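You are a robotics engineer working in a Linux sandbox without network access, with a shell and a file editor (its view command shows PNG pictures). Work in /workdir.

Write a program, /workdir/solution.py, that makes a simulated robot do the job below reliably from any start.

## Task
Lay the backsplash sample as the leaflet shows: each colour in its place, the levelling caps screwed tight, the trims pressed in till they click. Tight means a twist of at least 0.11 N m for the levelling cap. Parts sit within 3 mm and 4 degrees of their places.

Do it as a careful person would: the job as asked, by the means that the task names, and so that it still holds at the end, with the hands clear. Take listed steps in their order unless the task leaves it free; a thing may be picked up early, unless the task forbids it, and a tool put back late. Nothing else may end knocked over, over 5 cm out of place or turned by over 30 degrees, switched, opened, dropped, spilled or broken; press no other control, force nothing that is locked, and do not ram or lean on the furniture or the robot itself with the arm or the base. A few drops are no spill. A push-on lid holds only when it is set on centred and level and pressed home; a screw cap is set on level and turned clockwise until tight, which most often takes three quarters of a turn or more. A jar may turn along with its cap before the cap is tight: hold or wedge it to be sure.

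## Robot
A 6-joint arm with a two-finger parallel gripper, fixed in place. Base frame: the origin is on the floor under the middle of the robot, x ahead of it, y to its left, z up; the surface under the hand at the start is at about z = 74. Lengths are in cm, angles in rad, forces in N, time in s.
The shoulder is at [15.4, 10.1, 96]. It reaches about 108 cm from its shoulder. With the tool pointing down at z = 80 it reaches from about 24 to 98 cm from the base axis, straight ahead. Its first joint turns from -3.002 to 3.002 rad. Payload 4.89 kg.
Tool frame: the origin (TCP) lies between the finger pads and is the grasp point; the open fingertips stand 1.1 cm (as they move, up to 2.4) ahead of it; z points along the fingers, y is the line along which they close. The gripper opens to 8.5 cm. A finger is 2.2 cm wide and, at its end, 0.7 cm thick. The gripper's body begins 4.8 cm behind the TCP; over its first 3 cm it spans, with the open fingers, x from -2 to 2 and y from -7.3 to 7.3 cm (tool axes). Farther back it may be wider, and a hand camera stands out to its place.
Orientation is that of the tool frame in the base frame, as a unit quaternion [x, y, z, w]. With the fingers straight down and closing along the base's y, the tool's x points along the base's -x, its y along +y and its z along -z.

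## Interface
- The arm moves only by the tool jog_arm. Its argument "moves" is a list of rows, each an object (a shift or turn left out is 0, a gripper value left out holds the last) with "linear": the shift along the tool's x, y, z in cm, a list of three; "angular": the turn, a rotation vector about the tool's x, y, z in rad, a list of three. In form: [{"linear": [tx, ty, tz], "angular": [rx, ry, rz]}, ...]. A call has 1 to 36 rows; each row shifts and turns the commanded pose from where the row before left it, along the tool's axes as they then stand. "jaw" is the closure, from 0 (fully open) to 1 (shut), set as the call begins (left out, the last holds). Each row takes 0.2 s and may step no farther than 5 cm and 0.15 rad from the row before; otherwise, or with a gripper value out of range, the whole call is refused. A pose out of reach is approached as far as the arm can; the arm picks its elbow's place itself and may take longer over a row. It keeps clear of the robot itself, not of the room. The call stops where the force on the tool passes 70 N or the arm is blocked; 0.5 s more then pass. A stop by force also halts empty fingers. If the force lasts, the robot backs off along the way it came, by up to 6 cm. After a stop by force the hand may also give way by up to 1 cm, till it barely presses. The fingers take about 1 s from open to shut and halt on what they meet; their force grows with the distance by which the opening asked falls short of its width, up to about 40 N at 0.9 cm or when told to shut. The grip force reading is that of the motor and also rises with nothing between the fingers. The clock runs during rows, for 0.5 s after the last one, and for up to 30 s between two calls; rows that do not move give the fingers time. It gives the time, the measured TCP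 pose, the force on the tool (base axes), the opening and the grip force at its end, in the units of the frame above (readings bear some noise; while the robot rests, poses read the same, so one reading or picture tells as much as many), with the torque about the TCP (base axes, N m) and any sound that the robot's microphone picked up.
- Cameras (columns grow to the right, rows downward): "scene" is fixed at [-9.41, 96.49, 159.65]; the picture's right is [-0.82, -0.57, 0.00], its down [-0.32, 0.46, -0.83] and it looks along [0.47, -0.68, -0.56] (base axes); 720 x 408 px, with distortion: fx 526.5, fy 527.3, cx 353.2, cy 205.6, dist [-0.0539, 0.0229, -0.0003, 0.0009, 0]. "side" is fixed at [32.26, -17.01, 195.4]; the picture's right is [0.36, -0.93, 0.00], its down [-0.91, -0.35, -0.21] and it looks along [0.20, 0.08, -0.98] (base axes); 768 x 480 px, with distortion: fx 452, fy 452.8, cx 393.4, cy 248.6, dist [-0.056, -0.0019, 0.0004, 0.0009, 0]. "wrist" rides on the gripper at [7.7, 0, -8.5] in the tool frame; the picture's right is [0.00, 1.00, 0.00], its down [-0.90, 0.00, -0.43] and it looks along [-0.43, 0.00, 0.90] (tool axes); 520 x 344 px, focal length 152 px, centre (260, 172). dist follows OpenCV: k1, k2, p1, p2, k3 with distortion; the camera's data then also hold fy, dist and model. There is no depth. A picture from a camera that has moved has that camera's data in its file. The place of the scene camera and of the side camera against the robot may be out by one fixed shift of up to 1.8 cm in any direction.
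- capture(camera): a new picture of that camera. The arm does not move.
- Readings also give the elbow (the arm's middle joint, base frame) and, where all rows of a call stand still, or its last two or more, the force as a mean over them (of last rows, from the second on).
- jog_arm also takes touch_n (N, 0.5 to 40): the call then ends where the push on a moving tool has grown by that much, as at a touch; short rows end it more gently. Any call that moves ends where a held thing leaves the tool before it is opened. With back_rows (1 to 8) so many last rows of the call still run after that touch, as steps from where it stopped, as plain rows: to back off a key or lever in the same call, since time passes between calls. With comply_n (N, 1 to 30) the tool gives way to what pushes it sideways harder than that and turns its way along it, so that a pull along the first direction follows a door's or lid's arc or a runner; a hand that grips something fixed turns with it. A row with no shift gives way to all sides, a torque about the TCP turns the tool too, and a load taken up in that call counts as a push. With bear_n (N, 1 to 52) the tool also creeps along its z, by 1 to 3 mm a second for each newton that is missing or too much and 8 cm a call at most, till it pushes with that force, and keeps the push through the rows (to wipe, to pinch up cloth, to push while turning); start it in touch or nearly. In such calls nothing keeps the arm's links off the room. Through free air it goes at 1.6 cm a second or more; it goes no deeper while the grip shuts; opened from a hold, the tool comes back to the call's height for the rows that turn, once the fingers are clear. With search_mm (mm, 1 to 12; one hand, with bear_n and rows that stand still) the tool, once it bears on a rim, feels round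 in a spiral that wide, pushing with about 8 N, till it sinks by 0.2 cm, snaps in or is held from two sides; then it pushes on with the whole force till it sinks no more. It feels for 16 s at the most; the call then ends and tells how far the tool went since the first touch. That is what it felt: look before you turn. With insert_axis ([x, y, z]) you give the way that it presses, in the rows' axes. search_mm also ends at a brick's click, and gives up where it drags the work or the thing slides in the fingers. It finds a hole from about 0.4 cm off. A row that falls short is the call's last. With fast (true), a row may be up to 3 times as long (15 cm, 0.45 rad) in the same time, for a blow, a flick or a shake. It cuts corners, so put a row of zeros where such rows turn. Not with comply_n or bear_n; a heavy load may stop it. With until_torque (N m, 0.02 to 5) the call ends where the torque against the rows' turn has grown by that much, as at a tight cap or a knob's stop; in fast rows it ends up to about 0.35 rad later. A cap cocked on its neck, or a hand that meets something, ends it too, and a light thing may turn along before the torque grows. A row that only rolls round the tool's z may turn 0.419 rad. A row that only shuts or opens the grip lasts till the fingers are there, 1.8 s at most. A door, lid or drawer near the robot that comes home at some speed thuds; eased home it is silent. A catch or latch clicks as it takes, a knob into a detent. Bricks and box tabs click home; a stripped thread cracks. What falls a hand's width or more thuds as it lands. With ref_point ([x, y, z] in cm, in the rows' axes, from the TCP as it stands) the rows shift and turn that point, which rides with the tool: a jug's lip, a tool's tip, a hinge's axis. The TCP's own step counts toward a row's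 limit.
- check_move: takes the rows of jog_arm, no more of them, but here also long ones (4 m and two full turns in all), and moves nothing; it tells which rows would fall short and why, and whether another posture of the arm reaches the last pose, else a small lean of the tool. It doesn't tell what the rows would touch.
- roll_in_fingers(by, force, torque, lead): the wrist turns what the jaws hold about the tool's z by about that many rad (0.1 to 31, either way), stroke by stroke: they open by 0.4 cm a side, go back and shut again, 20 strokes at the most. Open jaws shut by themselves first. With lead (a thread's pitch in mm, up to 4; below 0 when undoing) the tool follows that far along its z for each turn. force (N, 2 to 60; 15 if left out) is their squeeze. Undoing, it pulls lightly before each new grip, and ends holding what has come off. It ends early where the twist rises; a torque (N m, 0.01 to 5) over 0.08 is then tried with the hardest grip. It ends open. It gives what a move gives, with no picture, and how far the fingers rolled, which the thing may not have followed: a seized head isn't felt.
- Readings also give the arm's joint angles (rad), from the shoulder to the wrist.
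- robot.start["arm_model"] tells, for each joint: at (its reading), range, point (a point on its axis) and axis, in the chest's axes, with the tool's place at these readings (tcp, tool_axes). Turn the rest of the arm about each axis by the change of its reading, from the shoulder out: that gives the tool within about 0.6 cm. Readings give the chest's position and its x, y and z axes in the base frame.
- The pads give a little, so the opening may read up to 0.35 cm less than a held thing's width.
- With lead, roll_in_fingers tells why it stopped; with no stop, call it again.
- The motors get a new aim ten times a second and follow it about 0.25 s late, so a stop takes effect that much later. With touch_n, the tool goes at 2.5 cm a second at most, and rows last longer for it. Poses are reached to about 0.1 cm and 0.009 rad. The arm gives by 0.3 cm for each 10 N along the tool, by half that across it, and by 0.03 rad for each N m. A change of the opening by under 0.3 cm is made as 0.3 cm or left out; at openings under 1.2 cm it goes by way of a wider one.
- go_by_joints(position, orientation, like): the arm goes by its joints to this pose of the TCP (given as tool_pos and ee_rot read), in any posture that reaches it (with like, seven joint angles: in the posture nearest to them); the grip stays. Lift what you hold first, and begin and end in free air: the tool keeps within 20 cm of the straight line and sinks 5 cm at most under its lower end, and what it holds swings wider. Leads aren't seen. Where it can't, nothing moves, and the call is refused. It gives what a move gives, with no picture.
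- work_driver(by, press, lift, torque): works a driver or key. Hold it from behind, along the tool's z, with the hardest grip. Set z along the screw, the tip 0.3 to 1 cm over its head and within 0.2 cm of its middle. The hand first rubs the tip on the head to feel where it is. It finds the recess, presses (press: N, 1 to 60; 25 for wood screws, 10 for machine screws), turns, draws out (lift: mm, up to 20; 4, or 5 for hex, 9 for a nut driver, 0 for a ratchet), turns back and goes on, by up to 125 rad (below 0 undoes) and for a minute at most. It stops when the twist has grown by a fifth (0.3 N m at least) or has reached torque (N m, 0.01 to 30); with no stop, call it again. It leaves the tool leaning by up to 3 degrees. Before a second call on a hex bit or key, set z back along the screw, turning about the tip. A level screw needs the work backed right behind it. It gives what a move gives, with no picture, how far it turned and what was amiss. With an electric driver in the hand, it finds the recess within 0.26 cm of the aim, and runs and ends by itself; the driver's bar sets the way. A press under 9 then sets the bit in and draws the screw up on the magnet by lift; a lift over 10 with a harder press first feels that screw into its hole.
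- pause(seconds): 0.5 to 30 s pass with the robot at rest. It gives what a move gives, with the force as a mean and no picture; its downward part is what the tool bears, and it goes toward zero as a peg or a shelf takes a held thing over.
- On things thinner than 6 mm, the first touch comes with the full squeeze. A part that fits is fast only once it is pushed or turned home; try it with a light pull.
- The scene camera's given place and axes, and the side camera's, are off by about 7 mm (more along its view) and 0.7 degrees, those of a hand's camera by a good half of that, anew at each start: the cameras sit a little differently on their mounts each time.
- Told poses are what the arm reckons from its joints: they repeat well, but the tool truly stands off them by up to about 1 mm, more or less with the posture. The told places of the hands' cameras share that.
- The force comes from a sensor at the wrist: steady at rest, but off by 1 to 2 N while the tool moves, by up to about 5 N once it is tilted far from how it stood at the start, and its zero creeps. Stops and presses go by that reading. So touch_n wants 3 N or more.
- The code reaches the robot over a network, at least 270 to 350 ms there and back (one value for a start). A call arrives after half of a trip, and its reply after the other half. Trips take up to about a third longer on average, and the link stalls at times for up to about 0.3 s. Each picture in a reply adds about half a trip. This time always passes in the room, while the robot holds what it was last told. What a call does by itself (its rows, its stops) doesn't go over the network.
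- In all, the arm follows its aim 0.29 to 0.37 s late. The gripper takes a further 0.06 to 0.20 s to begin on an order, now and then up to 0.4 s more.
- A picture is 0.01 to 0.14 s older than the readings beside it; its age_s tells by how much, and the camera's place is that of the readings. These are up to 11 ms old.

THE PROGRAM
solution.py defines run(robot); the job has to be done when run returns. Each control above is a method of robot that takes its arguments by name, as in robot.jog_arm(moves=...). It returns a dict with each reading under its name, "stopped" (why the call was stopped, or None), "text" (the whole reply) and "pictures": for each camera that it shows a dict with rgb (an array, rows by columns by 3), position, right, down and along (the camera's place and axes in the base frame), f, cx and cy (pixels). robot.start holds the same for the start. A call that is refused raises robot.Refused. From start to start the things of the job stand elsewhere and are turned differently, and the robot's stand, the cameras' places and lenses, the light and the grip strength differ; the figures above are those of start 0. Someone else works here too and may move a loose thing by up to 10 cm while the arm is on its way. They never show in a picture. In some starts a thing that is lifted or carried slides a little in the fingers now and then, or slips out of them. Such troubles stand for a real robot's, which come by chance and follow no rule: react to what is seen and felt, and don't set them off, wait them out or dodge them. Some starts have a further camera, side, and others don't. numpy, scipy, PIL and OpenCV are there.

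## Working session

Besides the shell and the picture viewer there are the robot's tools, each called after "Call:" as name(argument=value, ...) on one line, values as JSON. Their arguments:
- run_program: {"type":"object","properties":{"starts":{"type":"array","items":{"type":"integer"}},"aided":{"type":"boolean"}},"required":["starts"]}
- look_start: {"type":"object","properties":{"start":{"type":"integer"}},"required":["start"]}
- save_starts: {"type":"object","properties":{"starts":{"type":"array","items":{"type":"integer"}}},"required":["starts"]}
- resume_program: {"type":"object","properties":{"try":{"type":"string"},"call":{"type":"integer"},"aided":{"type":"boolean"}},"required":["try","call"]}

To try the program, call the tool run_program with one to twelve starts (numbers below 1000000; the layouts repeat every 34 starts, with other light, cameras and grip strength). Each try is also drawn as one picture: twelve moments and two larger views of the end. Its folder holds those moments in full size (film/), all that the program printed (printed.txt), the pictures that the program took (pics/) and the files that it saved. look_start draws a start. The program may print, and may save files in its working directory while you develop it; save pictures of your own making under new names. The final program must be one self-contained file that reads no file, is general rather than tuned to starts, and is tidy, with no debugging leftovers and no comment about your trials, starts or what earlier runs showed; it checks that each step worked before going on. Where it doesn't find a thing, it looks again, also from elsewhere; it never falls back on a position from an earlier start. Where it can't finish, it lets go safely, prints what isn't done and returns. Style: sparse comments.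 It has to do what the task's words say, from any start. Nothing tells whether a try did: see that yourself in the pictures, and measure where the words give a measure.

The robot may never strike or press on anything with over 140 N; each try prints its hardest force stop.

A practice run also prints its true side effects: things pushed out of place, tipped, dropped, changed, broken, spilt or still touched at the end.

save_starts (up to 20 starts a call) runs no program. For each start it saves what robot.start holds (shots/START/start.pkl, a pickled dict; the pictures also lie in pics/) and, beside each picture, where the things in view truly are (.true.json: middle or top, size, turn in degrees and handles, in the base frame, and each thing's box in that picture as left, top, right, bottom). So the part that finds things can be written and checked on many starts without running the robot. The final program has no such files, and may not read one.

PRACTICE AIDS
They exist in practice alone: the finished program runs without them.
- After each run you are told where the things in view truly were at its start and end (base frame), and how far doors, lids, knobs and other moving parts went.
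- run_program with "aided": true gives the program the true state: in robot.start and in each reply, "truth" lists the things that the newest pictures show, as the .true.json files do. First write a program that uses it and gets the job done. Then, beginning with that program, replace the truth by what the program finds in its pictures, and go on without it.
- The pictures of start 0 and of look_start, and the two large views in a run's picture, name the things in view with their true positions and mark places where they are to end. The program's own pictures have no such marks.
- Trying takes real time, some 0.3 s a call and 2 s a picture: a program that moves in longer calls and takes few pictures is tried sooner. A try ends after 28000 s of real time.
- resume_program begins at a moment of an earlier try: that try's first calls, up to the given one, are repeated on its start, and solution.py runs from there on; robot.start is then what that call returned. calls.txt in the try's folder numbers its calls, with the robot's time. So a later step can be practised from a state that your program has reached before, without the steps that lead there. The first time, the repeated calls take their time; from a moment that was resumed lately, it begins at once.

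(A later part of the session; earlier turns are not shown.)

View /workdir/v/m0.png

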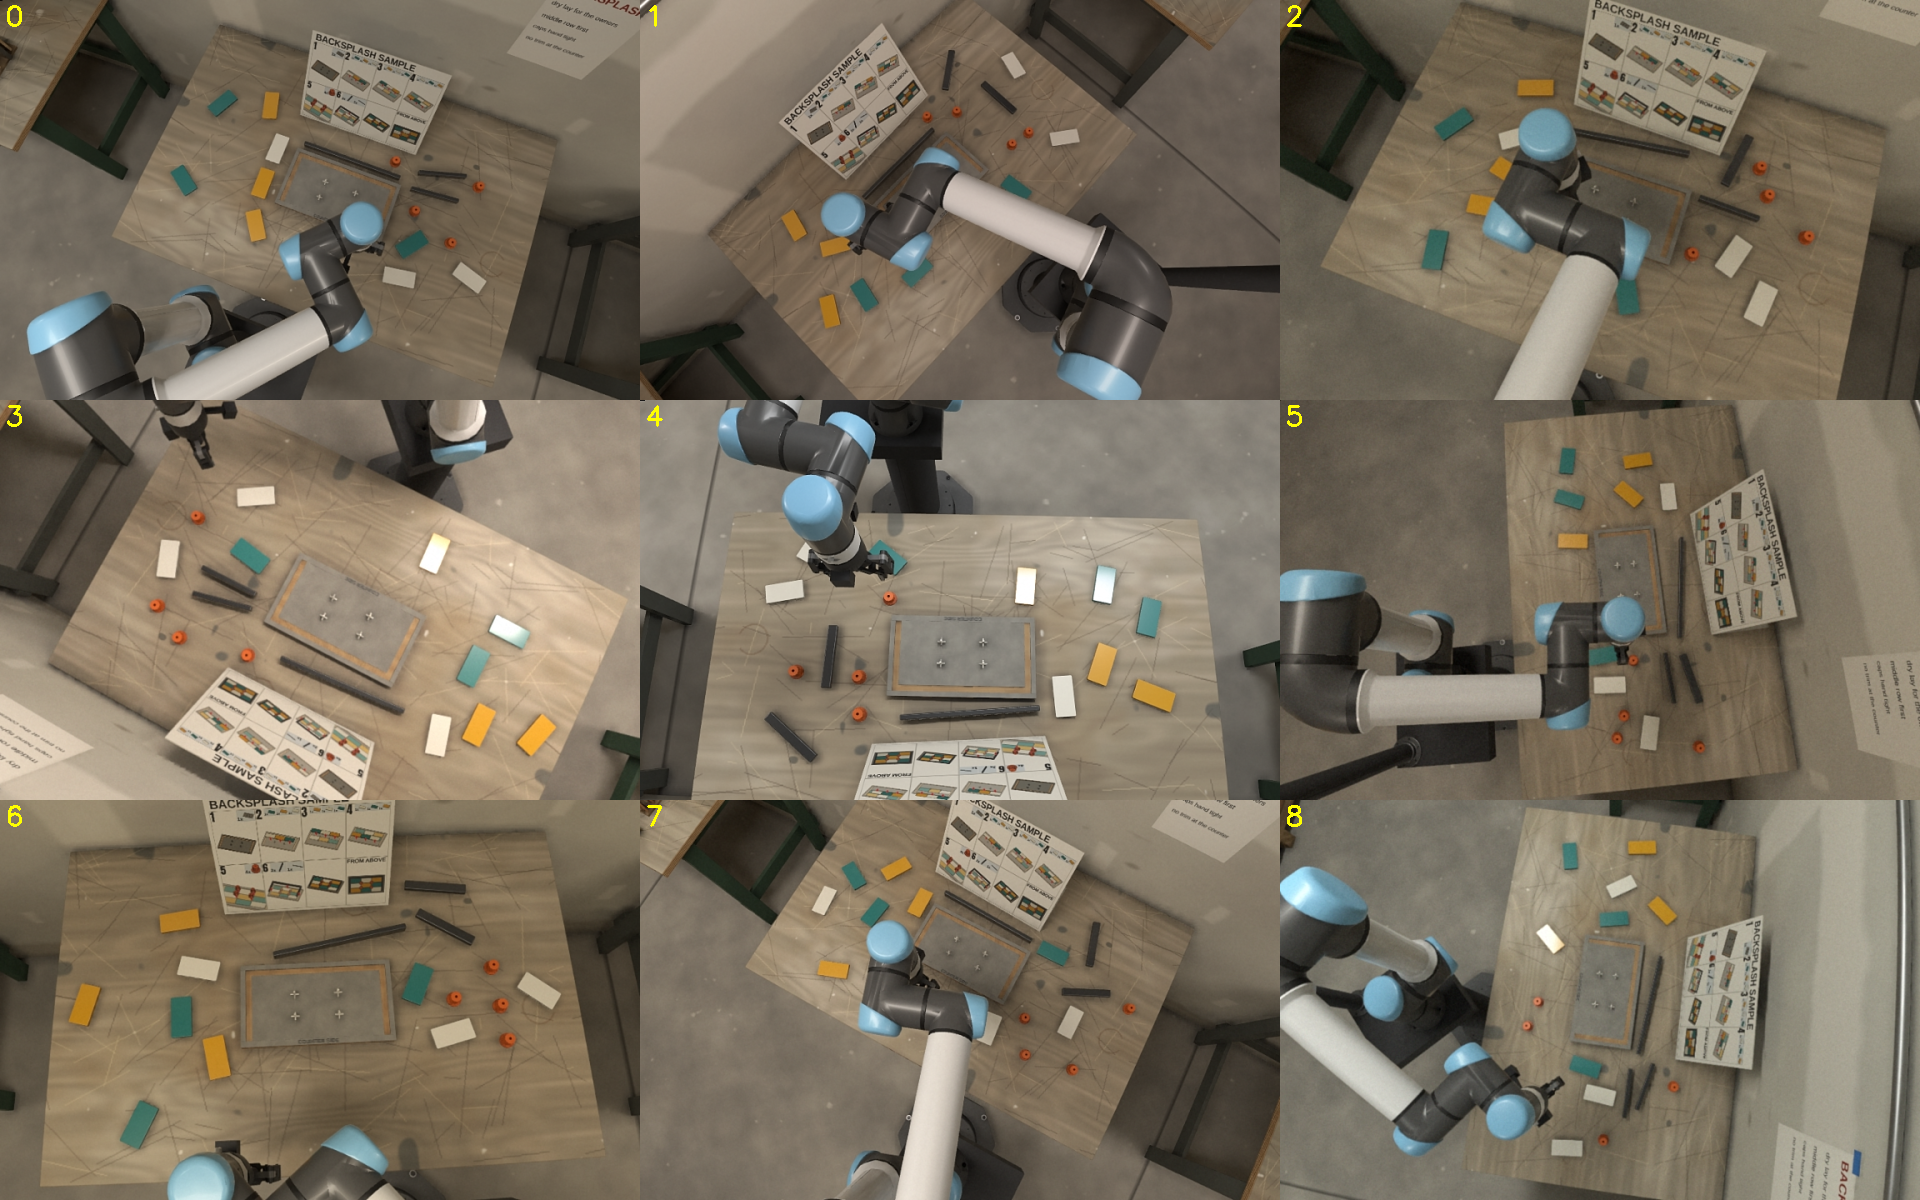

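View /workdir/v/m1.png

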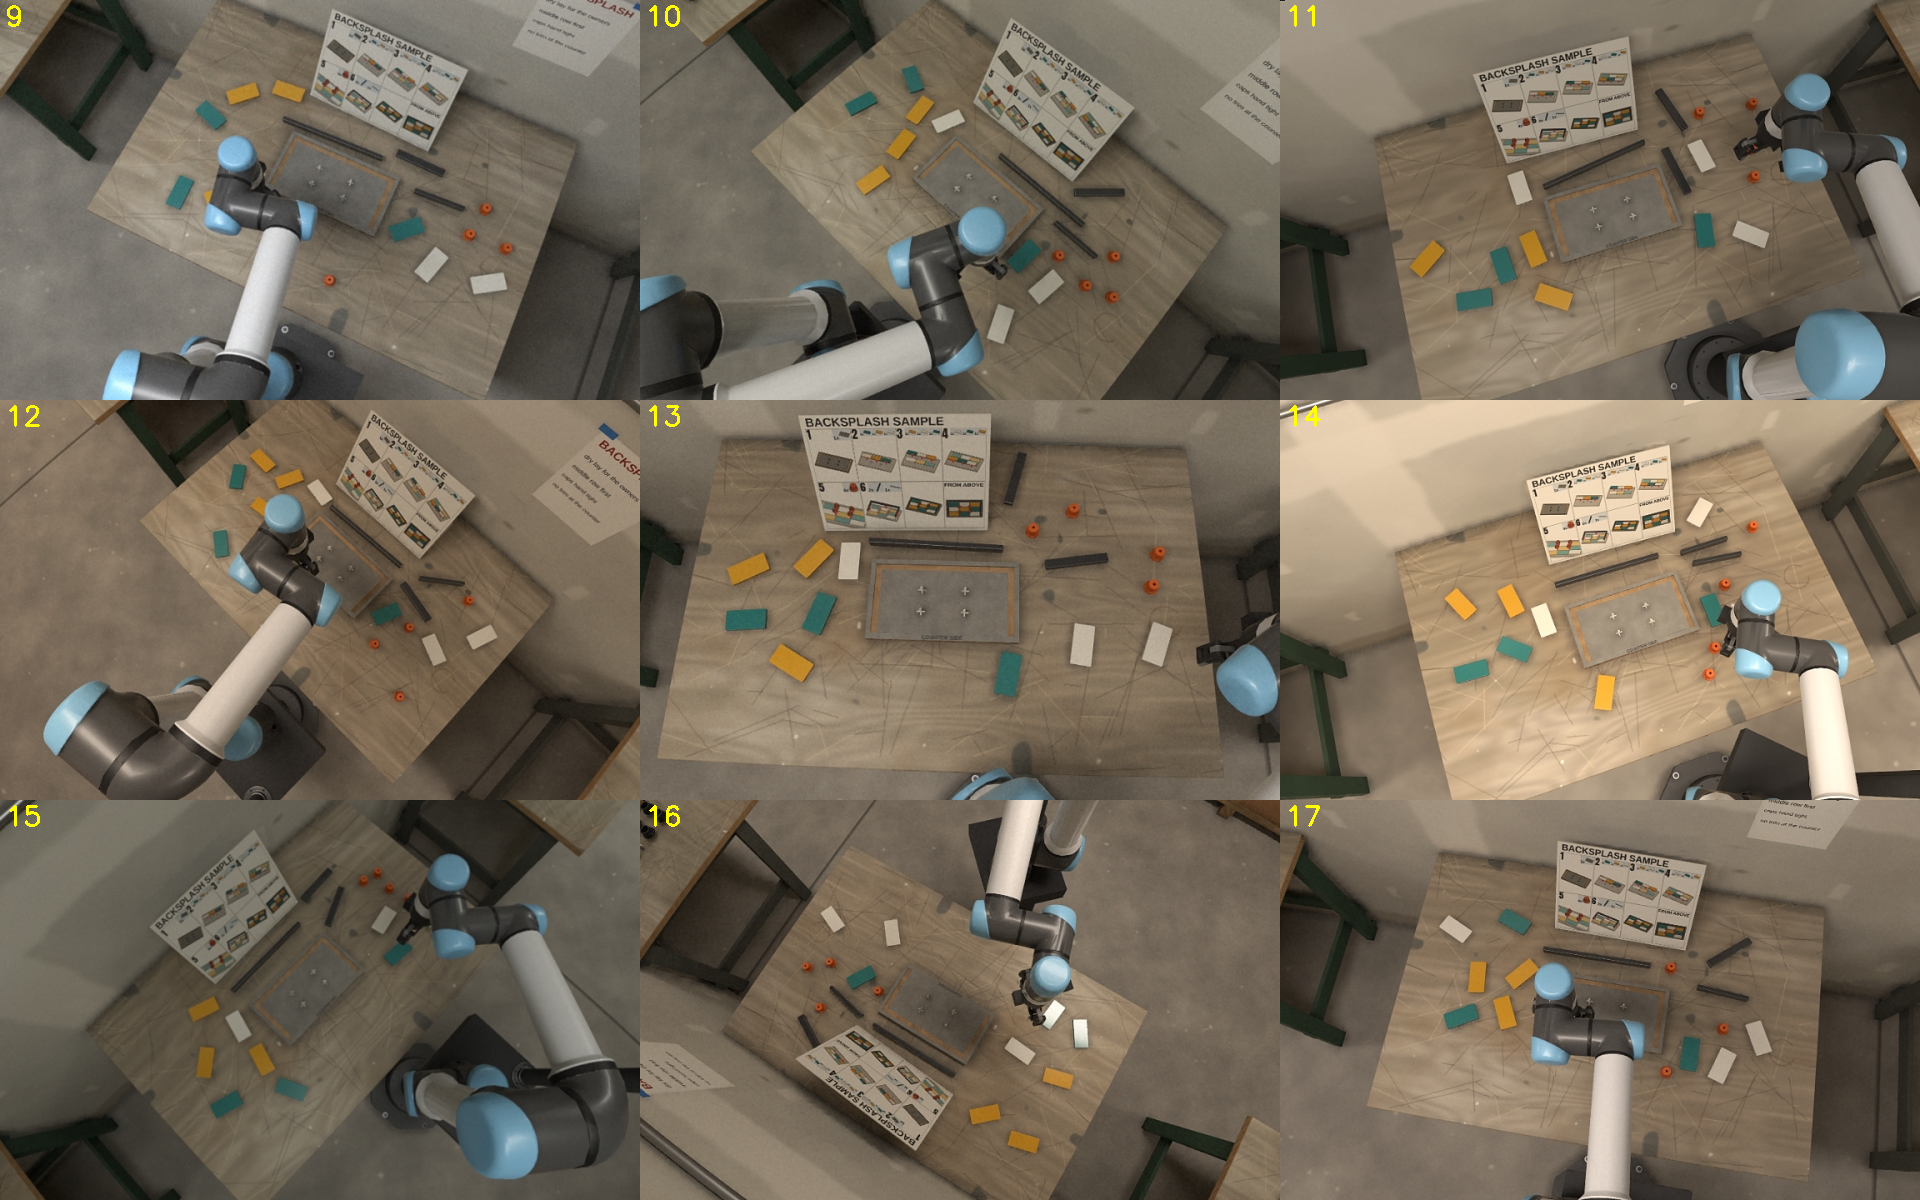

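```bash
cd /workdir; python3 -c "
import json,numpy as np,collections
names=collections.Counter()
for s in range(34):
    T={}
    for c in ('scene','side','wrist'):
        d=json.load(open(f'shots/{s}/pics/000_{c}.true.json'))
        for k in d: names['key:'+k]+=1
        for t in d['things']:
            T[(t['name'],tuple(t['centre']))]=t
    for t in T.values(): names[(t['name'],tuple(t['size']),tuple(t['foot_top_z']),t['tilt'],tuple(sorted(t.keys())))]+=1
    r=[np.hypot(*t['centre'][:2]) for t in T.values()]
    a=[np.degrees(np.arctan2(t['centre'][1],t['centre'][0])) for t in T.values()]
    L=[t for t in T.values() if t['name']=='long trim']
    P=np.array([t['centre'][:2] for t in T.values() if t['name']!='long trim'])
    D=np.linalg.norm(P[:,None]-P[None],axis=2)+np.eye(len(P))*99
    print(s,len(T),'r %.0f..%.0f'%(min(r),max(r)),'a %.0f..%.0f'%(min(a),max(a)),L[0]['centre'],L[0]['yaw'],'mind %.1f'%D.min())
for k,v in names.items(): print(k,v)
"
```

```text
0 16 r 46..98 a -48..39 [75.7, -10.2, 75.2] -90.0 mind 7.6
1 16 r 43..102 a -40..46 [77.5, 11.1, 75.2] -90.0 mind 7.5
2 16 r 45..94 a 6..90 [55.8, 58.6, 75.2] -38.0 mind 6.2
3 16 r 39..94 a 5..85 [50.6, 60.3, 75.2] -41.0 mind 5.5
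4 16 r 47..107 a -26..48 [87.1, 22.2, 75.2] -85.0 mind 9.2
5 16 r 53..102 a -19..59 [79.9, 26.3, 75.2] -99.0 mind 7.0
6 16 r 56..102 a -29..59 [79.0, 13.5, 75.2] 100.0 mind 8.6
7 16 r 48..105 a -24..56 [82.8, 25.3, 75.2] -93.0 mind 11.2
8 16 r 39..93 a 8..98 [49.9, 60.2, 75.2] -51.0 mind 6.1
9 16 r 36..93 a -39..51 [76.5, 16.2, 75.2] -88.0 mind 9.7
10 16 r 45..96 a -31..45 [77.8, -3.5, 75.2] -90.0 mind 7.1
11 16 r 45..108 a -16..56 [79.1, 30.5, 75.2] -82.0 mind 8.8
12 16 r 53..101 a -31..55 [78.1, 19.8, 75.2] -88.0 mind 9.0
13 16 r 46..99 a -30..50 [77.8, 22.6, 75.2] 88.0 mind 9.1
14 16 r 45..110 a -67..-1 [72.5, -48.5, 75.2] 43.0 mind 6.0
15 16 r 54..93 a -38..46 [81.4, 12.0, 75.2] -89.0 mind 6.2
16 16 r 55..99 a 0..92 [55.2, 55.2, 75.2] -45.0 mind 8.4
17 16 r 46..103 a -30..44 [80.0, 15.5, 75.2] 90.0 mind 9.1
18 16 r 42..109 a -23..56 [81.4, 10.7, 75.2] -92.0 mind 6.9
19 16 r 50..102 a -28..54 [81.4, 22.1, 75.2] -99.0 mind 8.0
20 16 r 53..97 a 3..81 [57.3, 55.9, 75.2] -45.0 mind 9.2
21 16 r 48..95 a -36..43 [83.8, 1.3, 75.2] 90.0 mind 7.4
22 16 r 46..98 a -36..51 [76.6, 9.6, 75.2] -93.0 mind 7.6
23 16 r 54..106 a -29..48 [90.8, 11.6, 75.2] -107.0 mind 6.0
24 16 r 42..97 a -38..54 [79.9, 11.7, 75.2] -104.0 mind 7.9
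25 16 r 49..95 a -2..86 [50.2, 58.2, 75.2] -47.0 mind 7.5
26 16 r 59..92 a 1..86 [56.0, 52.7, 75.2] -45.0 mind 7.6
27 16 r 47..99 a -36..55 [77.2, 11.2, 75.2] -90.0 mind 8.0
28 16 r 46..107 a -30..53 [77.9, 20.3, 75.2] -97.0 mind 9.1
29 16 r 47..99 a -38..46 [77.0, -2.1, 75.2] -89.0 mind 8.9
30 16 r 40..99 a -40..49 [80.8, 2.9, 75.2] -82.0 mind 8.0
31 16 r 59..96 a -36..45 [78.0, 4.7, 75.2] -86.0 mind 7.7
32 16 r 48..94 a -44..49 [76.8, 4.0, 75.2] -90.0 mind 9.8
33 16 r 44..94 a -35..45 [82.5, 7.0, 75.2] -82.0 mind 8.1
key:time_s 102
key:things 102
('backsplash tile', (10.0, 5.0, 1.0), (74.0, 75.0), 0, ('box', 'centre', 'foot_top_z', 'name', 'size', 'tilt', 'yaw')) 254
('levelling cap', (3.6, 3.6, 2.7), (74.0, 76.7), 0, ('box', 'centre', 'foot_top_z', 'name', 'size', 'tilt', 'yaw')) 113
('levelling cap', (3.6, 3.6, 2.7), (74.0, 76.7), 0, ('centre', 'foot_top_z', 'name', 'size', 'tilt', 'yaw')) 23
('long trim', (34.0, 1.4, 2.5), (74.0, 76.5), 0, ('box', 'centre', 'foot_top_z', 'name', 'size', 'tilt', 'yaw')) 34
('short trim', (1.4, 16.0, 2.5), (74.0, 76.5), 0, ('box', 'centre', 'foot_top_z', 'name', 'size', 'tilt', 'yaw')) 23
('backsplash tile', (10.0, 5.0, 1.0), (74.0, 75.0), 0, ('centre', 'foot_top_z', 'name', 'size', 'tilt', 'yaw')) 52
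('short trim', (1.4, 16.0, 2.5), (74.0, 75.4), 90, ('box', 'centre', 'foot_top_z', 'name', 'size', 'tilt', 'yaw')) 38
('short trim', (1.4, 16.0, 2.5), (74.0, 75.4), 90, ('centre', 'foot_top_z', 'name', 'size', 'tilt', 'yaw')) 5
('short trim', (1.4, 16.0, 2.5), (74.0, 76.5), 0, ('centre', 'foot_top_z', 'name', 'size', 'tilt', 'yaw')) 2
```

```bash
cd /workdir; python3 -c "
import cv2,numpy as np
ims=[]
for s in [1,2,3,4,9,12,14,16,25,26,29,32]:
    im=cv2.imread(f'shots/{s}/pics/000_scene.png'); im=cv2.resize(im,(640,363),interpolation=cv2.INTER_AREA)
    cv2.putText(im,str(s),(5,25),0,0.9,(0,255,255),2)
    ims.append(im)
cv2.imwrite(f'v/m0.png',np.vstack([np.hstack(ims[i*3:i*3+3]) for i in range(4)]))
"
```

```text
(no output)
```

View /workdir/v/m0.png

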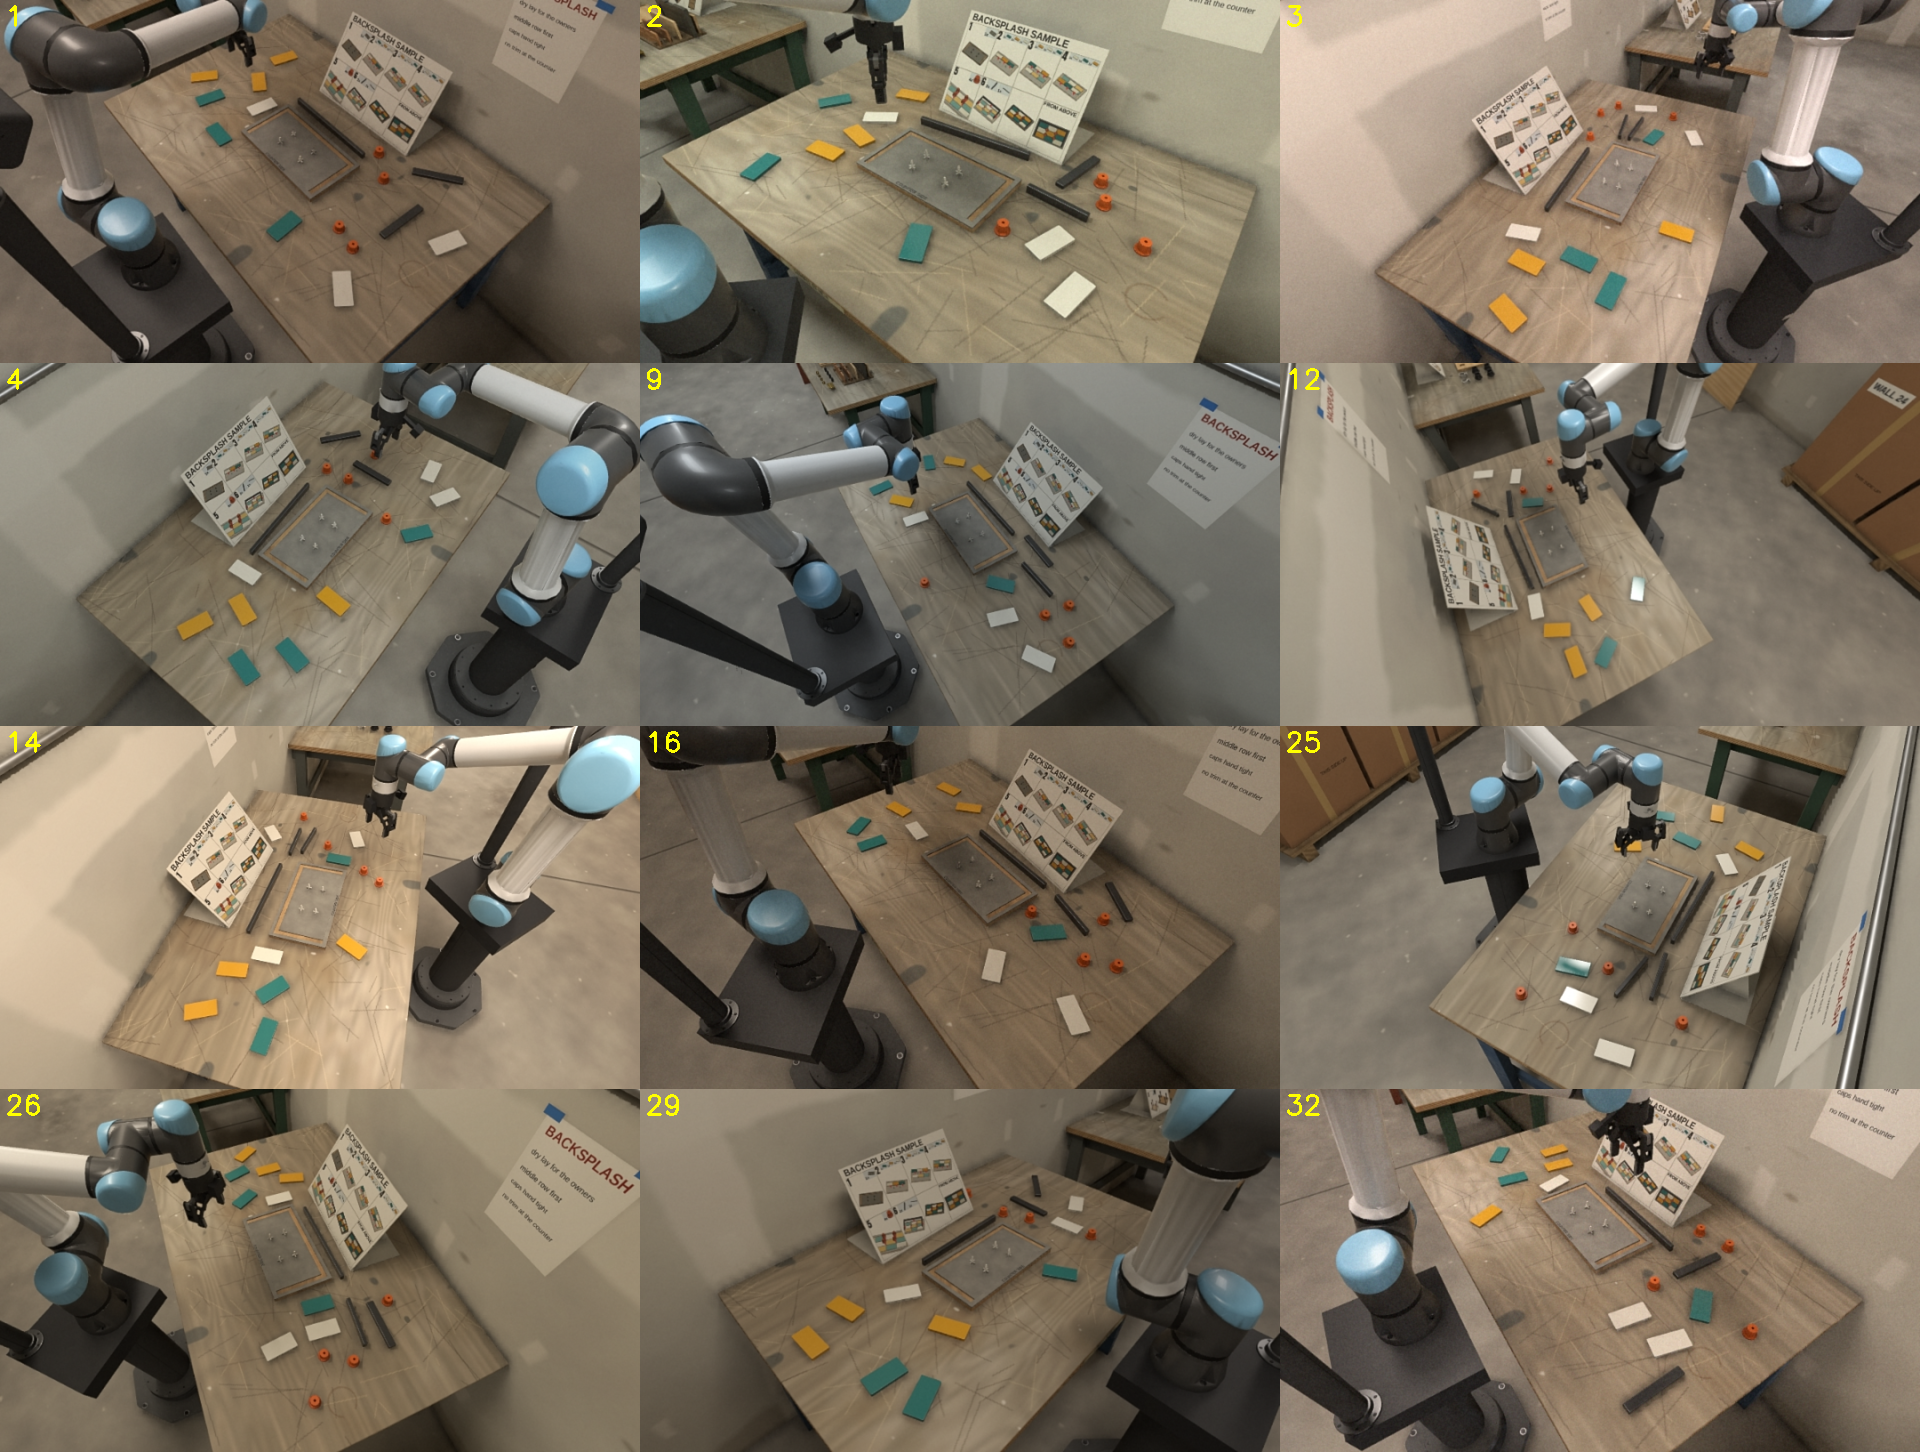

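```bash
cd /workdir; cat > truthlib.py <<'E'
import json,numpy as np
def things(s):
    T={}
    for c in ('scene','side','wrist'):
        d=json.load(open(f'/workdir/shots/{s}/pics/000_{c}.true.json'))
        for t in d['things']: T[(t['name'],tuple(t['centre']))]=t
    return list(T.values())
E
python3 -c "
from truthlib import *
for s in range(34):
    o=[]
    for t in things(s):
        c=t['centre']; r=np.hypot(c[0]-6,c[1]); a=np.degrees(np.arctan2(c[1],c[0]-6))
        yaw=t['yaw']+(90 if t['name']=='short trim' else 0)
        if r>89 or r<40: o.append('%s r%.0f rel%.0f t%d'%(t['name'].split()[0][:5],r,(yaw-a+90)%180-90,t['tilt']))
    print(s,[t['tilt'] for t in things(s) if t['name']=='short trim'],o)
for t in things(1): print(t)
"
```

```text
0 [0, 0] ['backs r40 rel18 t0', 'level r93 rel-18 t0']
1 [90, 90] ['backs r97 rel-45 t0', 'backs r37 rel21 t0']
2 [0, 90] ['backs r91 rel86 t0', 'backs r40 rel36 t0']
3 [0, 0] ['backs r37 rel-25 t0']
4 [90, 90] ['backs r89 rel-27 t0', 'backs r102 rel27 t0', 'short r90 rel66 t90']
5 [0, 90] ['backs r95 rel51 t0', 'backs r98 rel-45 t0']
6 [90, 90] ['backs r97 rel-67 t0', 'backs r97 rel63 t0']
7 [90, 90] ['backs r96 rel-48 t0', 'backs r101 rel13 t0', 'backs r100 rel-70 t0']
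8 [0, 0] ['backs r93 rel-38 t0', 'level r37 rel3 t0', 'level r34 rel74 t0']
9 [0, 90] ['level r30 rel61 t0']
10 [0, 90] ['backs r91 rel27 t0', 'backs r40 rel55 t0']
11 [90, 90] ['backs r91 rel-34 t0', 'backs r104 rel70 t0', 'backs r39 rel60 t0']
12 [90, 0] ['backs r96 rel42 t0', 'backs r90 rel-14 t0']
13 [90, 90] ['backs r95 rel71 t0', 'short r92 rel-15 t90']
14 [0, 0] ['backs r104 rel-9 t0', 'backs r94 rel-35 t0', 'backs r93 rel-18 t0']
15 [90, 90] []
16 [0, 90] ['backs r97 rel71 t0', 'short r94 rel82 t90']
17 [0, 90] ['backs r93 rel40 t0', 'backs r98 rel25 t0', 'level r40 rel-74 t0']
18 [90, 90] ['backs r92 rel-56 t0', 'backs r93 rel28 t0', 'backs r104 rel-67 t0', 'backs r36 rel40 t0']
19 [90, 90] ['backs r90 rel22 t0', 'backs r99 rel-51 t0', 'backs r97 rel47 t0']
20 [90, 90] ['backs r95 rel-23 t0', 'short r89 rel49 t90']
21 [0, 0] ['backs r90 rel-45 t0']
22 [0, 90] ['backs r94 rel-64 t0']
23 [90, 0] ['backs r92 rel-37 t0', 'backs r102 rel53 t0', 'backs r98 rel-23 t0', 'level r96 rel-70 t0']
24 [90, 90] ['backs r91 rel14 t0', 'level r36 rel49 t0', 'short r91 rel-35 t90']
25 [0, 0] ['backs r93 rel-42 t0', 'level r90 rel39 t0']
26 [0, 90] []
27 [90, 90] ['backs r93 rel76 t0']
28 [0, 90] ['backs r103 rel-13 t0']
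29 [90, 90] ['level r93 rel-68 t0', 'short r90 rel-16 t90']
30 [0, 90] ['backs r94 rel-18 t0', 'level r34 rel-76 t0']
31 [90, 90] ['backs r89 rel-38 t0', 'backs r92 rel61 t0']
32 [90, 90] []
33 [0, 90] ['backs r89 rel34 t0', 'level r39 rel57 t0']
{'name': 'backsplash tile', 'centre': [54.5, 50.3, 74.5], 'size': [10.0, 5.0, 1.0], 'yaw': 168.0, 'tilt': 0, 'foot_top_z': [74.0, 75.0], 'box': [331, 95, 370, 142]}
{'name': 'backsplash tile', 'centre': [66.0, 34.2, 74.5], 'size': [10.0, 5.0, 1.0], 'yaw': 171.0, 'tilt': 0, 'foot_top_z': [74.0, 75.0], 'box': [268, 144, 293, 181]}
{'name': 'backsplash tile', 'centre': [88.5, 51.0, 74.5], 'size': [10.0, 5.0, 1.0], 'yaw': -13.0, 'tilt': 0, 'foot_top_z': [74.0, 75.0], 'box': [313, 225, 324, 237]}
{'name': 'backsplash tile', 'centre': [41.9, -35.4, 74.5], 'size': [10.0, 5.0, 1.0], 'yaw': -127.0, 'tilt': 0, 'foot_top_z': [74.0, 75.0]}
{'name': 'backsplash tile', 'centre': [72.9, 45.9, 74.5], 'size': [10.0, 5.0, 1.0], 'yaw': 59.0, 'tilt': 0, 'foot_top_z': [74.0, 75.0], 'box': [300, 171, 337, 196]}
{'name': 'backsplash tile', 'centre': [47.1, 33.0, 74.5], 'size': [10.0, 5.0, 1.0], 'yaw': 87.0, 'tilt': 0, 'foot_top_z': [74.0, 75.0], 'box': [256, 69, 304, 98]}
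{'name': 'backsplash tile', 'centre': [59.0, 61.9, 74.5], 'size': [10.0, 5.0, 1.0], 'yaw': 149.0, 'tilt': 0, 'foot_top_z': [74.0, 75.0], 'box': [368, 115, 415, 159]}
{'name': 'backsplash tile', 'centre': [42.0, -10.0, 74.5], 'size': [10.0, 5.0, 1.0], 'yaw': 5.0, 'tilt': 0, 'foot_top_z': [74.0, 75.0], 'box': [44, 22, 99, 85]}
{'name': 'backsplash tile', 'centre': [73.7, -44.1, 74.5], 'size': [10.0, 5.0, 1.0], 'yaw': 162.0, 'tilt': 0, 'foot_top_z': [74.0, 75.0], 'box': [0, 170, 32, 203]}
{'name': 'levelling cap', 'centre': [76.0, -16.4, 75.3], 'size': [3.6, 3.6, 2.7], 'yaw': -15.0, 'tilt': 0, 'foot_top_z': [74.0, 76.7], 'box': [101, 188, 119, 201]}
{'name': 'levelling cap', 'centre': [52.3, -28.1, 75.3], 'size': [3.6, 3.6, 2.7], 'yaw': 127.0, 'tilt': 0, 'foot_top_z': [74.0, 76.7], 'box': [1, 101, 33, 117]}
{'name': 'levelling cap', 'centre': [82.4, -7.8, 75.3], 'size': [3.6, 3.6, 2.7], 'yaw': 141.0, 'tilt': 0, 'foot_top_z': [74.0, 76.7], 'box': [138, 205, 153, 218]}
{'name': 'levelling cap', 'centre': [53.7, -20.7, 75.3], 'size': [3.6, 3.6, 2.7], 'yaw': 22.0, 'tilt': 0, 'foot_top_z': [74.0, 76.7], 'box': [37, 108, 66, 123]}
{'name': 'long trim', 'centre': [77.5, 11.1, 75.2], 'size': [34.0, 1.4, 2.5], 'yaw': -90.0, 'tilt': 0, 'foot_top_z': [74.0, 76.5], 'box': [143, 195, 258, 204]}
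{'name': 'short trim', 'centre': [69.0, -30.8, 74.7], 'size': [1.4, 16.0, 2.5], 'yaw': 89.0, 'tilt': 90, 'foot_top_z': [74.0, 75.4], 'box': [26, 145, 71, 198]}
{'name': 'short trim', 'centre': [89.8, -26.4, 74.7], 'size': [1.4, 16.0, 2.5], 'yaw': 35.0, 'tilt': 90, 'foot_top_z': [74.0, 75.4], 'box': [82, 214, 117, 240]}
```

```bash
cd /workdir; cat > xlib.py <<'E'
import numpy as np, pickle, cv2
from scipy.spatial.transform import Rotation as Rot
def down(yaw, lean=0.0, lean_dir=None):
    """tool down; yaw = heading in which the hand camera looks"""
    R = Rot.from_euler('z', yaw).as_matrix() @ np.diag([-1., 1., -1.])
    if lean:
        d = yaw if lean_dir is None else lean_dir
        R = Rot.from_rotvec(lean*np.array([np.sin(d), -np.cos(d), 0])).as_matrix() @ R
    return R
class X:
    def __init__(s, robot):
        s.r = robot; s.take(robot.start); s.log = []
    def take(s, d):
        s.d = d; s.p = np.array(d['tool_pos'], float); s.R = Rot.from_quat(d['ee_rot']).as_matrix()
    def rows(s, p, R, step=4.5):
        p = np.array(p, float)
        rv = Rot.from_matrix(s.R.T @ R).as_rotvec()
        n = int(max(1, np.ceil(np.linalg.norm(p-s.p)/step), np.ceil(np.linalg.norm(rv)/0.14)))
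        out = []
        for i in range(n):
            Ri = s.R @ Rot.from_rotvec(rv*i/n).as_matrix()
            out.append({'linear': (Ri.T @ (p-s.p)/n).tolist(), 'angular': (rv/n).tolist()})
        return out
    def go(s, p, R=None, step=4.5, say=True, **k):
        R = s.R if R is None else R
        rows = s.rows(p, R, step)
        while rows:
            d = s.r.jog_arm(moves=rows[:36], **k); rows = rows[36:]
            s.take(d)
            if d['stopped']: break
        if say: s.say('go', np.round(s.p-p, 2), np.round(Rot.from_matrix(R.T@s.R).as_rotvec(), 3))
        return d
    def say(s, *a):
        d = s.d
        print(*a, 't', d['time'], 'p', d['tool_pos'], 'F', d['contact_force'], 'T', d['ft_torque'], 'op', d['opening'], d['finger_force'], 'stop', d['stopped'], list(d.get('pictures', {})), {k: d[k] for k in d if 'sound' in k})
    def jaw(s, j, n=1):
        d = s.r.jog_arm(moves=[{}]*n if False else [{'linear': [0, 0, 0]}]*n, jaw=j); s.take(d); s.say('jaw'); return d
    def snap(s, name, cam='wrist'):
        d = s.r.capture(camera=cam)
        pic = dict(d['pictures'][cam]); pic['tool_pos'] = s.d['tool_pos']; pic['ee_rot'] = s.d['ee_rot']; pic['truth'] = d.get('truth'); pic['opening'] = s.d['opening']
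        pickle.dump(pic, open(name+'.pkl', 'wb'))
        return d
E
cat > e1.py <<'E'
def run(robot):
    x = X(robot)
    d = x.go([64, 11, 100], down(0))
    print(d['text']); print(d.keys())
    d = x.snap('a0'); print(d['text']); print(d.keys())
    x.go([66, 11, 88], down(0)); x.snap('a1')
    x.go([62, 11, 84], down(0, -0.44)); x.snap('a2')
    x.go([57, 6, 80], down(0)); x.snap('a3')
    x.go([64, 24, 80], down(0)); x.snap('a4')
    x.go([70, 11, 95], down(0, 0.4)); x.snap('a5')
    x.go([82, 0, 90], down(0, 0.3)); x.snap('a6')
    x.go([82, 17, 92], down(0, 0.3)); x.snap('a7')
    x.go([76, 6, 92], down(0))
    x.go([76, -16.4, 92], down(0))
    x.go([76, -16.4, 80], down(0)); x.snap('a8')
    x.go([61, -30.8, 84], down(0))
    x.go([63, -30.8, 77], down(0)); x.snap('a9')
    x.go([63, -30.8, 84], down(0))
    x.go([77.5, -6, 84], down(1.57))
    x.go([77.5, -3, 79], down(1.57)); x.snap('a10')
    x.go([77.5, -3, 90], down(1.57))
    print(x.d['text'])
E
cat xlib.py e1.py > solution.py
```

```text
(no output)
```

Call:
run_program(starts=[1], aided=true)

```text
start 1: the program ran to its end; ended at 40 s after 28 calls; force stops 0; side effects: none; picture: runs/003_start1/film.png
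truly, at the start (base frame, cm): backsplash tile middle [54.5, 50.3, 74.5], turned 168.0 degrees; backsplash tile middle [66.0, 34.2, 74.5], turned 171.0 degrees; backsplash tile middle [88.5, 51.0, 74.5], turned -13.0 degrees; backsplash tile middle [41.9, -35.4, 74.5], turned -127.0 degrees; backsplash tile middle [72.9, 45.9, 74.5], turned 59.0 degrees; backsplash tile middle [47.1, 33.0, 74.5], turned 87.0 degrees; backsplash tile middle [59.0, 61.9, 74.5], turned 149.0 degrees; backsplash tile middle [42.0, -10.0, 74.5], turned 5.0 degrees; backsplash tile middle [73.7, -44.1, 74.5], turned 162.0 degrees; levelling cap middle [76.0, -16.4, 75.3], turned -15.0 degrees; levelling cap middle [52.3, -28.1, 75.3], turned 127.0 degrees; levelling cap middle [82.4, -7.8, 75.3], turned 141.0 degrees; levelling cap middle [53.7, -20.7, 75.3], turned 22.0 degrees; long trim middle [77.5, 11.1, 75.2], turned -90.0 degrees; short trim middle [69.0, -30.8, 74.7], turned 89.0 degrees; short trim middle [89.8, -26.4, 74.7], turned 35.0 degrees
truly, at the end (base frame, cm): backsplash tile middle [54.5, 50.3, 74.5], turned 168.0 degrees; backsplash tile middle [66.0, 34.2, 74.5], turned 171.0 degrees; backsplash tile middle [88.5, 51.0, 74.5], turned -13.0 degrees; backsplash tile middle [41.9, -35.4, 74.5], turned -127.0 degrees; backsplash tile middle [72.9, 45.9, 74.5], turned 59.0 degrees; backsplash tile middle [47.1, 33.0, 74.5], turned 87.0 degrees; backsplash tile middle [59.0, 61.9, 74.5], turned 149.0 degrees; backsplash tile middle [42.0, -10.0, 74.5], turned 5.0 degrees; backsplash tile middle [73.7, -44.1, 74.5], turned 162.0 degrees; levelling cap middle [76.0, -16.4, 75.3], turned -15.0 degrees; levelling cap middle [52.3, -28.1, 75.3], turned 127.0 degrees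; levelling cap middle [82.4, -7.8, 75.3], turned 141.0 degrees; levelling cap middle [53.7, -20.7, 75.3], turned 22.0 degrees; long trim middle [77.5, 11.1, 75.2], turned -90.0 degrees; short trim middle [69.0, -30.8, 74.7], turned 89.0 degrees; short trim middle [89.8, -26.4, 74.7], turned 35.0 degrees
07, 0.15, -0.03] op 8.52 0.0 stop None [] {}
go [ 0.02  0.   -0.08] [ 0.    -0.002  0.   ] t 8.5 p [57.02, 6.0, 79.92] F [0.1, 0.1, 0.4] T [-0.03, 0.03, 0.0] op 8.52 0.0 stop None [] {}
go [ 0.05  0.04 -0.04] [0.004 0.002 0.   ] t 10.9 p [64.05, 24.04, 79.96] F [0.1, 0.0, 0.1] T [0.01, 0.0, 0.0] op 8.52 0.1 stop None [] {}
go [-0.06 -0.15  0.03] [-0.006 -0.001 -0.001] t 13.3 p [69.94, 10.85, 95.03] F [-1.0, 1.1, 0.9] T [-0.19, -0.1, -0.06] op 8.52 0.1 stop None [] {}
go [-0.09  0.09  0.04] [-0.004 -0.001  0.001] t 16.4 p [81.91, 0.09, 90.04] F [-0.4, 0.5, 0.4] T [-0.11, -0.04, -0.01] op 8.52 0.0 stop None [] {}
go [ 0.13 -0.14 -0.12] [ 0.004  0.003 -0.001] t 19.5 p [82.13, 16.86, 91.88] F [-0.3, 0.2, 0.5] T [-0.08, -0.03, 0.0] op 8.52 0.1 stop None [] {}
go [-0.03  0.1  -0.04] [-0.002 -0.004  0.002] t 22.4 p [75.97, 6.1, 91.96] F [0.0, 0.3, 0.2] T [-0.05, 0.01, 0.0] op 8.52 0.0 stop None [] {}
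go [-0.07 -0.03  0.05] [0.002 0.002 0.002] t 24.6 p [75.93, -16.43, 92.05] F [0.1, 0.3, -0.2] T [-0.07, 0.02, -0.01] op 8.52 0.1 stop None [] {}
go [-0.03 -0.01  0.  ] [0.004 0.    0.002] t 27.1 p [75.97, -16.41, 80.0] F [-0.1, 0.3, 0.4] T [-0.05, -0.02, 0.01] op 8.52 0.2 stop None [] {}
go [ 0.02 -0.09 -0.02] [-0.006 -0.002  0.002] t 29.5 p [61.02, -30.89, 83.98] F [-0.2, 0.8, -0.1] T [-0.12, -0.01, 0.0] op 8.52 0.1 stop None [] {}
go [ 0.03  0.02 -0.05] [ 0.     0.002 -0.008] t 30.9 p [63.03, -30.78, 76.95] F [-0.6, 0.2, 0.2] T [-0.02, -0.09, 0.0] op 8.52 0.1 stop None [] {}
go [0.01 0.04 0.02] [ 0.    -0.002  0.002] t 32.6 p [63.01, -30.76, 84.02] F [-0.2, 0.7, -0.1] T [-0.11, -0.03, -0.01] op 8.52 0.0 stop None [] {}
go [ 0.   -0.04 -0.08] [ 0.     0.003 -0.001] t 36.0 p [77.5, -6.04, 83.92] F [-0.3, 0.0, 0.1] T [0.0, -0.05, -0.01] op 8.52 0.0 stop None [] {}
go [0.04 0.05 0.02] [0.    0.003 0.001] t 37.5 p [77.54, -2.95, 79.02] F [0.1, 0.2, 0.2] T [-0.03, 0.01, 0.0] op 8.52 0.1 stop None [] {}
go [-0.01 -0.06  0.05] [-0.001 -0.004  0.002] t 39.5 p [77.49, -3.06, 90.05] F [-0.4, 0.6, -0.2] T [-0.09, -0.07, -0.02] op 8.52 0.0 stop None [] {}
time: 39.5
tool_pos: [77.49, -3.06, 90.05]
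ee_rot: [-0.706, 0.708, 0.002, 0.001]
contact_force: [-0.4, 0.6, -0.2]
ft_torque: [-0.09, -0.07, -0.02]
opening: 8.52
finger_force: 0.0
joint angles: [-0.232, 0.62, 0.0, 1.381, 1.998, 1.567, -1.801]
elbow: [30.21, -5.0, 130.6]
joints allow a turn about the tool's z of: [4.712, -1.222]
chest position: [-0.01, 0.02, 96.01]
chest axes: [[1.0, 0.0, 0.0], [0.0, 1.0, 0.0], [0.0, 0.0, 1.0]]
```

```bash
cd /workdir; ls runs/003_start1 runs/003_start1/*/; head -c 2500 runs/003_start1/printed.txt; head -8 runs/003_start1/calls.txt | cut -c1-300; cat > show.py <<'E'
import sys,pickle,cv2,numpy as np
d=sys.argv[1]; k=float(sys.argv[2]); cols=int(sys.argv[3]); names=sys.argv[4:]
ims=[]
for n in names:
    crop=None
    if ':' in n: n,c=n.split(':'); crop=list(map(int,c.split(',')))
    im=pickle.load(open(f'{d}/{n}.pkl','rb'))['rgb'][:,:,::-1]
    if crop: im=im[crop[1]:crop[3],crop[0]:crop[2]]
    im=cv2.resize(np.ascontiguousarray(im),None,fx=k,fy=k,interpolation=cv2.INTER_CUBIC)
    cv2.putText(im,n,(5,20),0,0.6,(0,255,255),1); ims.append(im)
h=max(i.shape[0] for i in ims); w=max(i.shape[1] for i in ims)
ims=[np.pad(i,((0,h-i.shape[0]),(0,w-i.shape[1]),(0,0))) for i in ims]
while len(ims)%cols: ims.append(ims[0]*0)
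cv2.imwrite('/workdir/v/s.png',np.vstack([np.hstack(ims[i:i+cols]) for i in range(0,len(ims),cols)]))
E
python3 show.py runs/003_start1 1.8 2 a0 a1 a2 a3 a4 a5
```

```text
runs/003_start1:
a0.pkl
a1.pkl
a10.pkl
a2.pkl
a3.pkl
a4.pkl
a5.pkl
a6.pkl
a7.pkl
a8.pkl
a9.pkl
calls.txt
film
film.png
pics
printed.txt
solution.py

runs/003_start1/film/:
00_0s.png
01_6s.png
02_6s.png
03_13s.png
04_20s.png
05_20s.png
06_25s.png
07_25s.png
08_31s.png
09_36s.png
10_36s.png
11_40s.png

runs/003_start1/pics/:
000_scene.json
000_scene.png
000_side.json
000_side.png
000_wrist.json
000_wrist.png
002_wrist.json
002_wrist.png
004_wrist.json
004_wrist.png
007_wrist.json
007_wrist.png
009_wrist.json
009_wrist.png
011_wrist.json
011_wrist.png
014_wrist.json
014_wrist.png
016_wrist.json
016_wrist.png
019_wrist.json
019_wrist.png
024_wrist.json
024_wrist.png
028_wrist.json
028_wrist.png
033_wrist.json
033_wrist.png
go [-0.02 -0.08 -0.07] [-0.002  0.     0.   ] t 2.0 p [63.98, 10.92, 99.93] F [-0.4, 0.6, 0.0] T [-0.08, -0.04, 0.0] op 8.52 0.1 stop None [] {}
time: 2.0
tool_pos: [63.98, 10.92, 99.93]
ee_rot: [0.0, 1.0, 0.001, 0.0]
contact_force: [-0.4, 0.6, 0.0]
ft_torque: [-0.08, -0.04, 0.0]
opening: 8.52
finger_force: 0.1
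joint angles: [-0.044, 0.25, 0.0, 1.66, 1.909, 1.569, -0.044]
elbow: [16.48, 0.18, 137.2]
joints allow a turn about the tool's z of: [2.967, -2.967]
chest position: [-0.01, 0.02, 96.01]
chest axes: [[1.0, -0.0001, 0.0], [0.0001, 1.0, 0.0], [0.0, 0.0, 1.0]]
dict_keys(['stopped', 'text', 'time', 'tool_pos', 'ee_rot', 'contact_force', 'ft_torque', 'opening', 'finger_force', 'joint angles', 'elbow', "joints allow a turn about the tool's z of", 'chest position', 'chest axes', 'truth', 'pictures'])
taken
dict_keys(['stopped', 'text', 'taken', 'truth', 'pictures'])
go [-0.01 -0.01  0.03] [0. 0. 0.] t 4.0 p [65.99, 10.99, 88.03] F [0.5, 0.2, 0.0] T [-0.04, 0.07, 0.0] op 8.52 0.1 stop None [] {}
go [-0.02  0.05  0.09] [ 0.002 -0.     0.   ] t 6.3 p [61.98, 11.05, 84.09] F [0.9, 0.0, 0.0] T [0.07, 0.15, -0.03] op 8.52 0.0 stop None [] {}
go [ 0.02  0.   -0.08] [ 0.    -0.002  0.   ] t 8.5 p [57.02, 6.0, 79.92] F [0.1, 0.1, 0.4] T [-0.03, 0.03, 0.0] op 8.52 0.0 stop None [] {}
go [ 0.05  0.04 -0.04] [0.004 0.002 0.   ] t 10.9 p [64.05, 24.04, 79.96] F [0.1, 0.0, 0.1] T [0.01, 0.0, 0.0] op 8.52 0.1 stop None [] {}
go [-0.06 -0.15  0.03] [-0.006 -0.001 -0.001] t 13.3 p [69.94, 10.85, 95.03] F [-1.0, 1.1, 0.9] T [-0.19, -0.1, -0.06] op 8.52 0.1 stop None [] {}
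go [-0.09  0.09  0.04] [-0.004 -0.001  0.001] t 16.4 p [81.91, 0.09, 90.04] F [-0.4, 0.5, 0.4] T [-0.11, -0.04, -0.01] op 8.52 0.0 stop None [] {}
go [ 0.13 -0.14 -0.12] [ 0.004  0.003 -0.001] t 19.5 p [82.13, 16.86, 91.88] F [-0.3, 0.2, 0.5] T [-0.08, -0.03, 0.0] op 8.52 0.1 stop None [] {}
go [-0.03  0.1  -0.04] [-0.002 -0.004  0.002] t 22.4 p [75.97, 6.1, 91.96] F [0.0, 0.3, 0.2] T [-0.05, 0.01, 0.0] op 8.52 0.0 stop None [] {}
go [-0.07 -0.03  0.05] [0.002 0.002 0.002] t 24.6 p [75.93, -16.43, 92.05] F [0.1, 0.3, -0.2] T [-0.07, 0.02, -0.01] op 8.52 0.1 stop None [] {}
go [-0.03 -0.01  0.  ] [0.004 0.    0.002] t 27.1 p [75.97, -16.41, 80.0] F [-0.1, 0.3, 0.4] T [-0.05, -0.02, 0.01] op 8.52 0.2 stop None [] {}
go [ 0.02 -0.09 -0.02] [-0.006 -0.002  0.002] t 29.5 p [61.02, -30.89, 83.98] F [-0.2, 0.8, -0.1] T [-0.12, -0.01, 0.0] op 8.52 0.1 stop None [] {}
go [ 0.03  0.02 -0.05] [ 0.     0.002 -0.008] t 1 2.0 s jog_arm
2 2.3 s capture
3 4.0 s jog_arm
4 4.3 s capture
5 6.3 s jog_arm
6 6.6 s capture
7 8.5 s jog_arm
8 8.8 s capture
```

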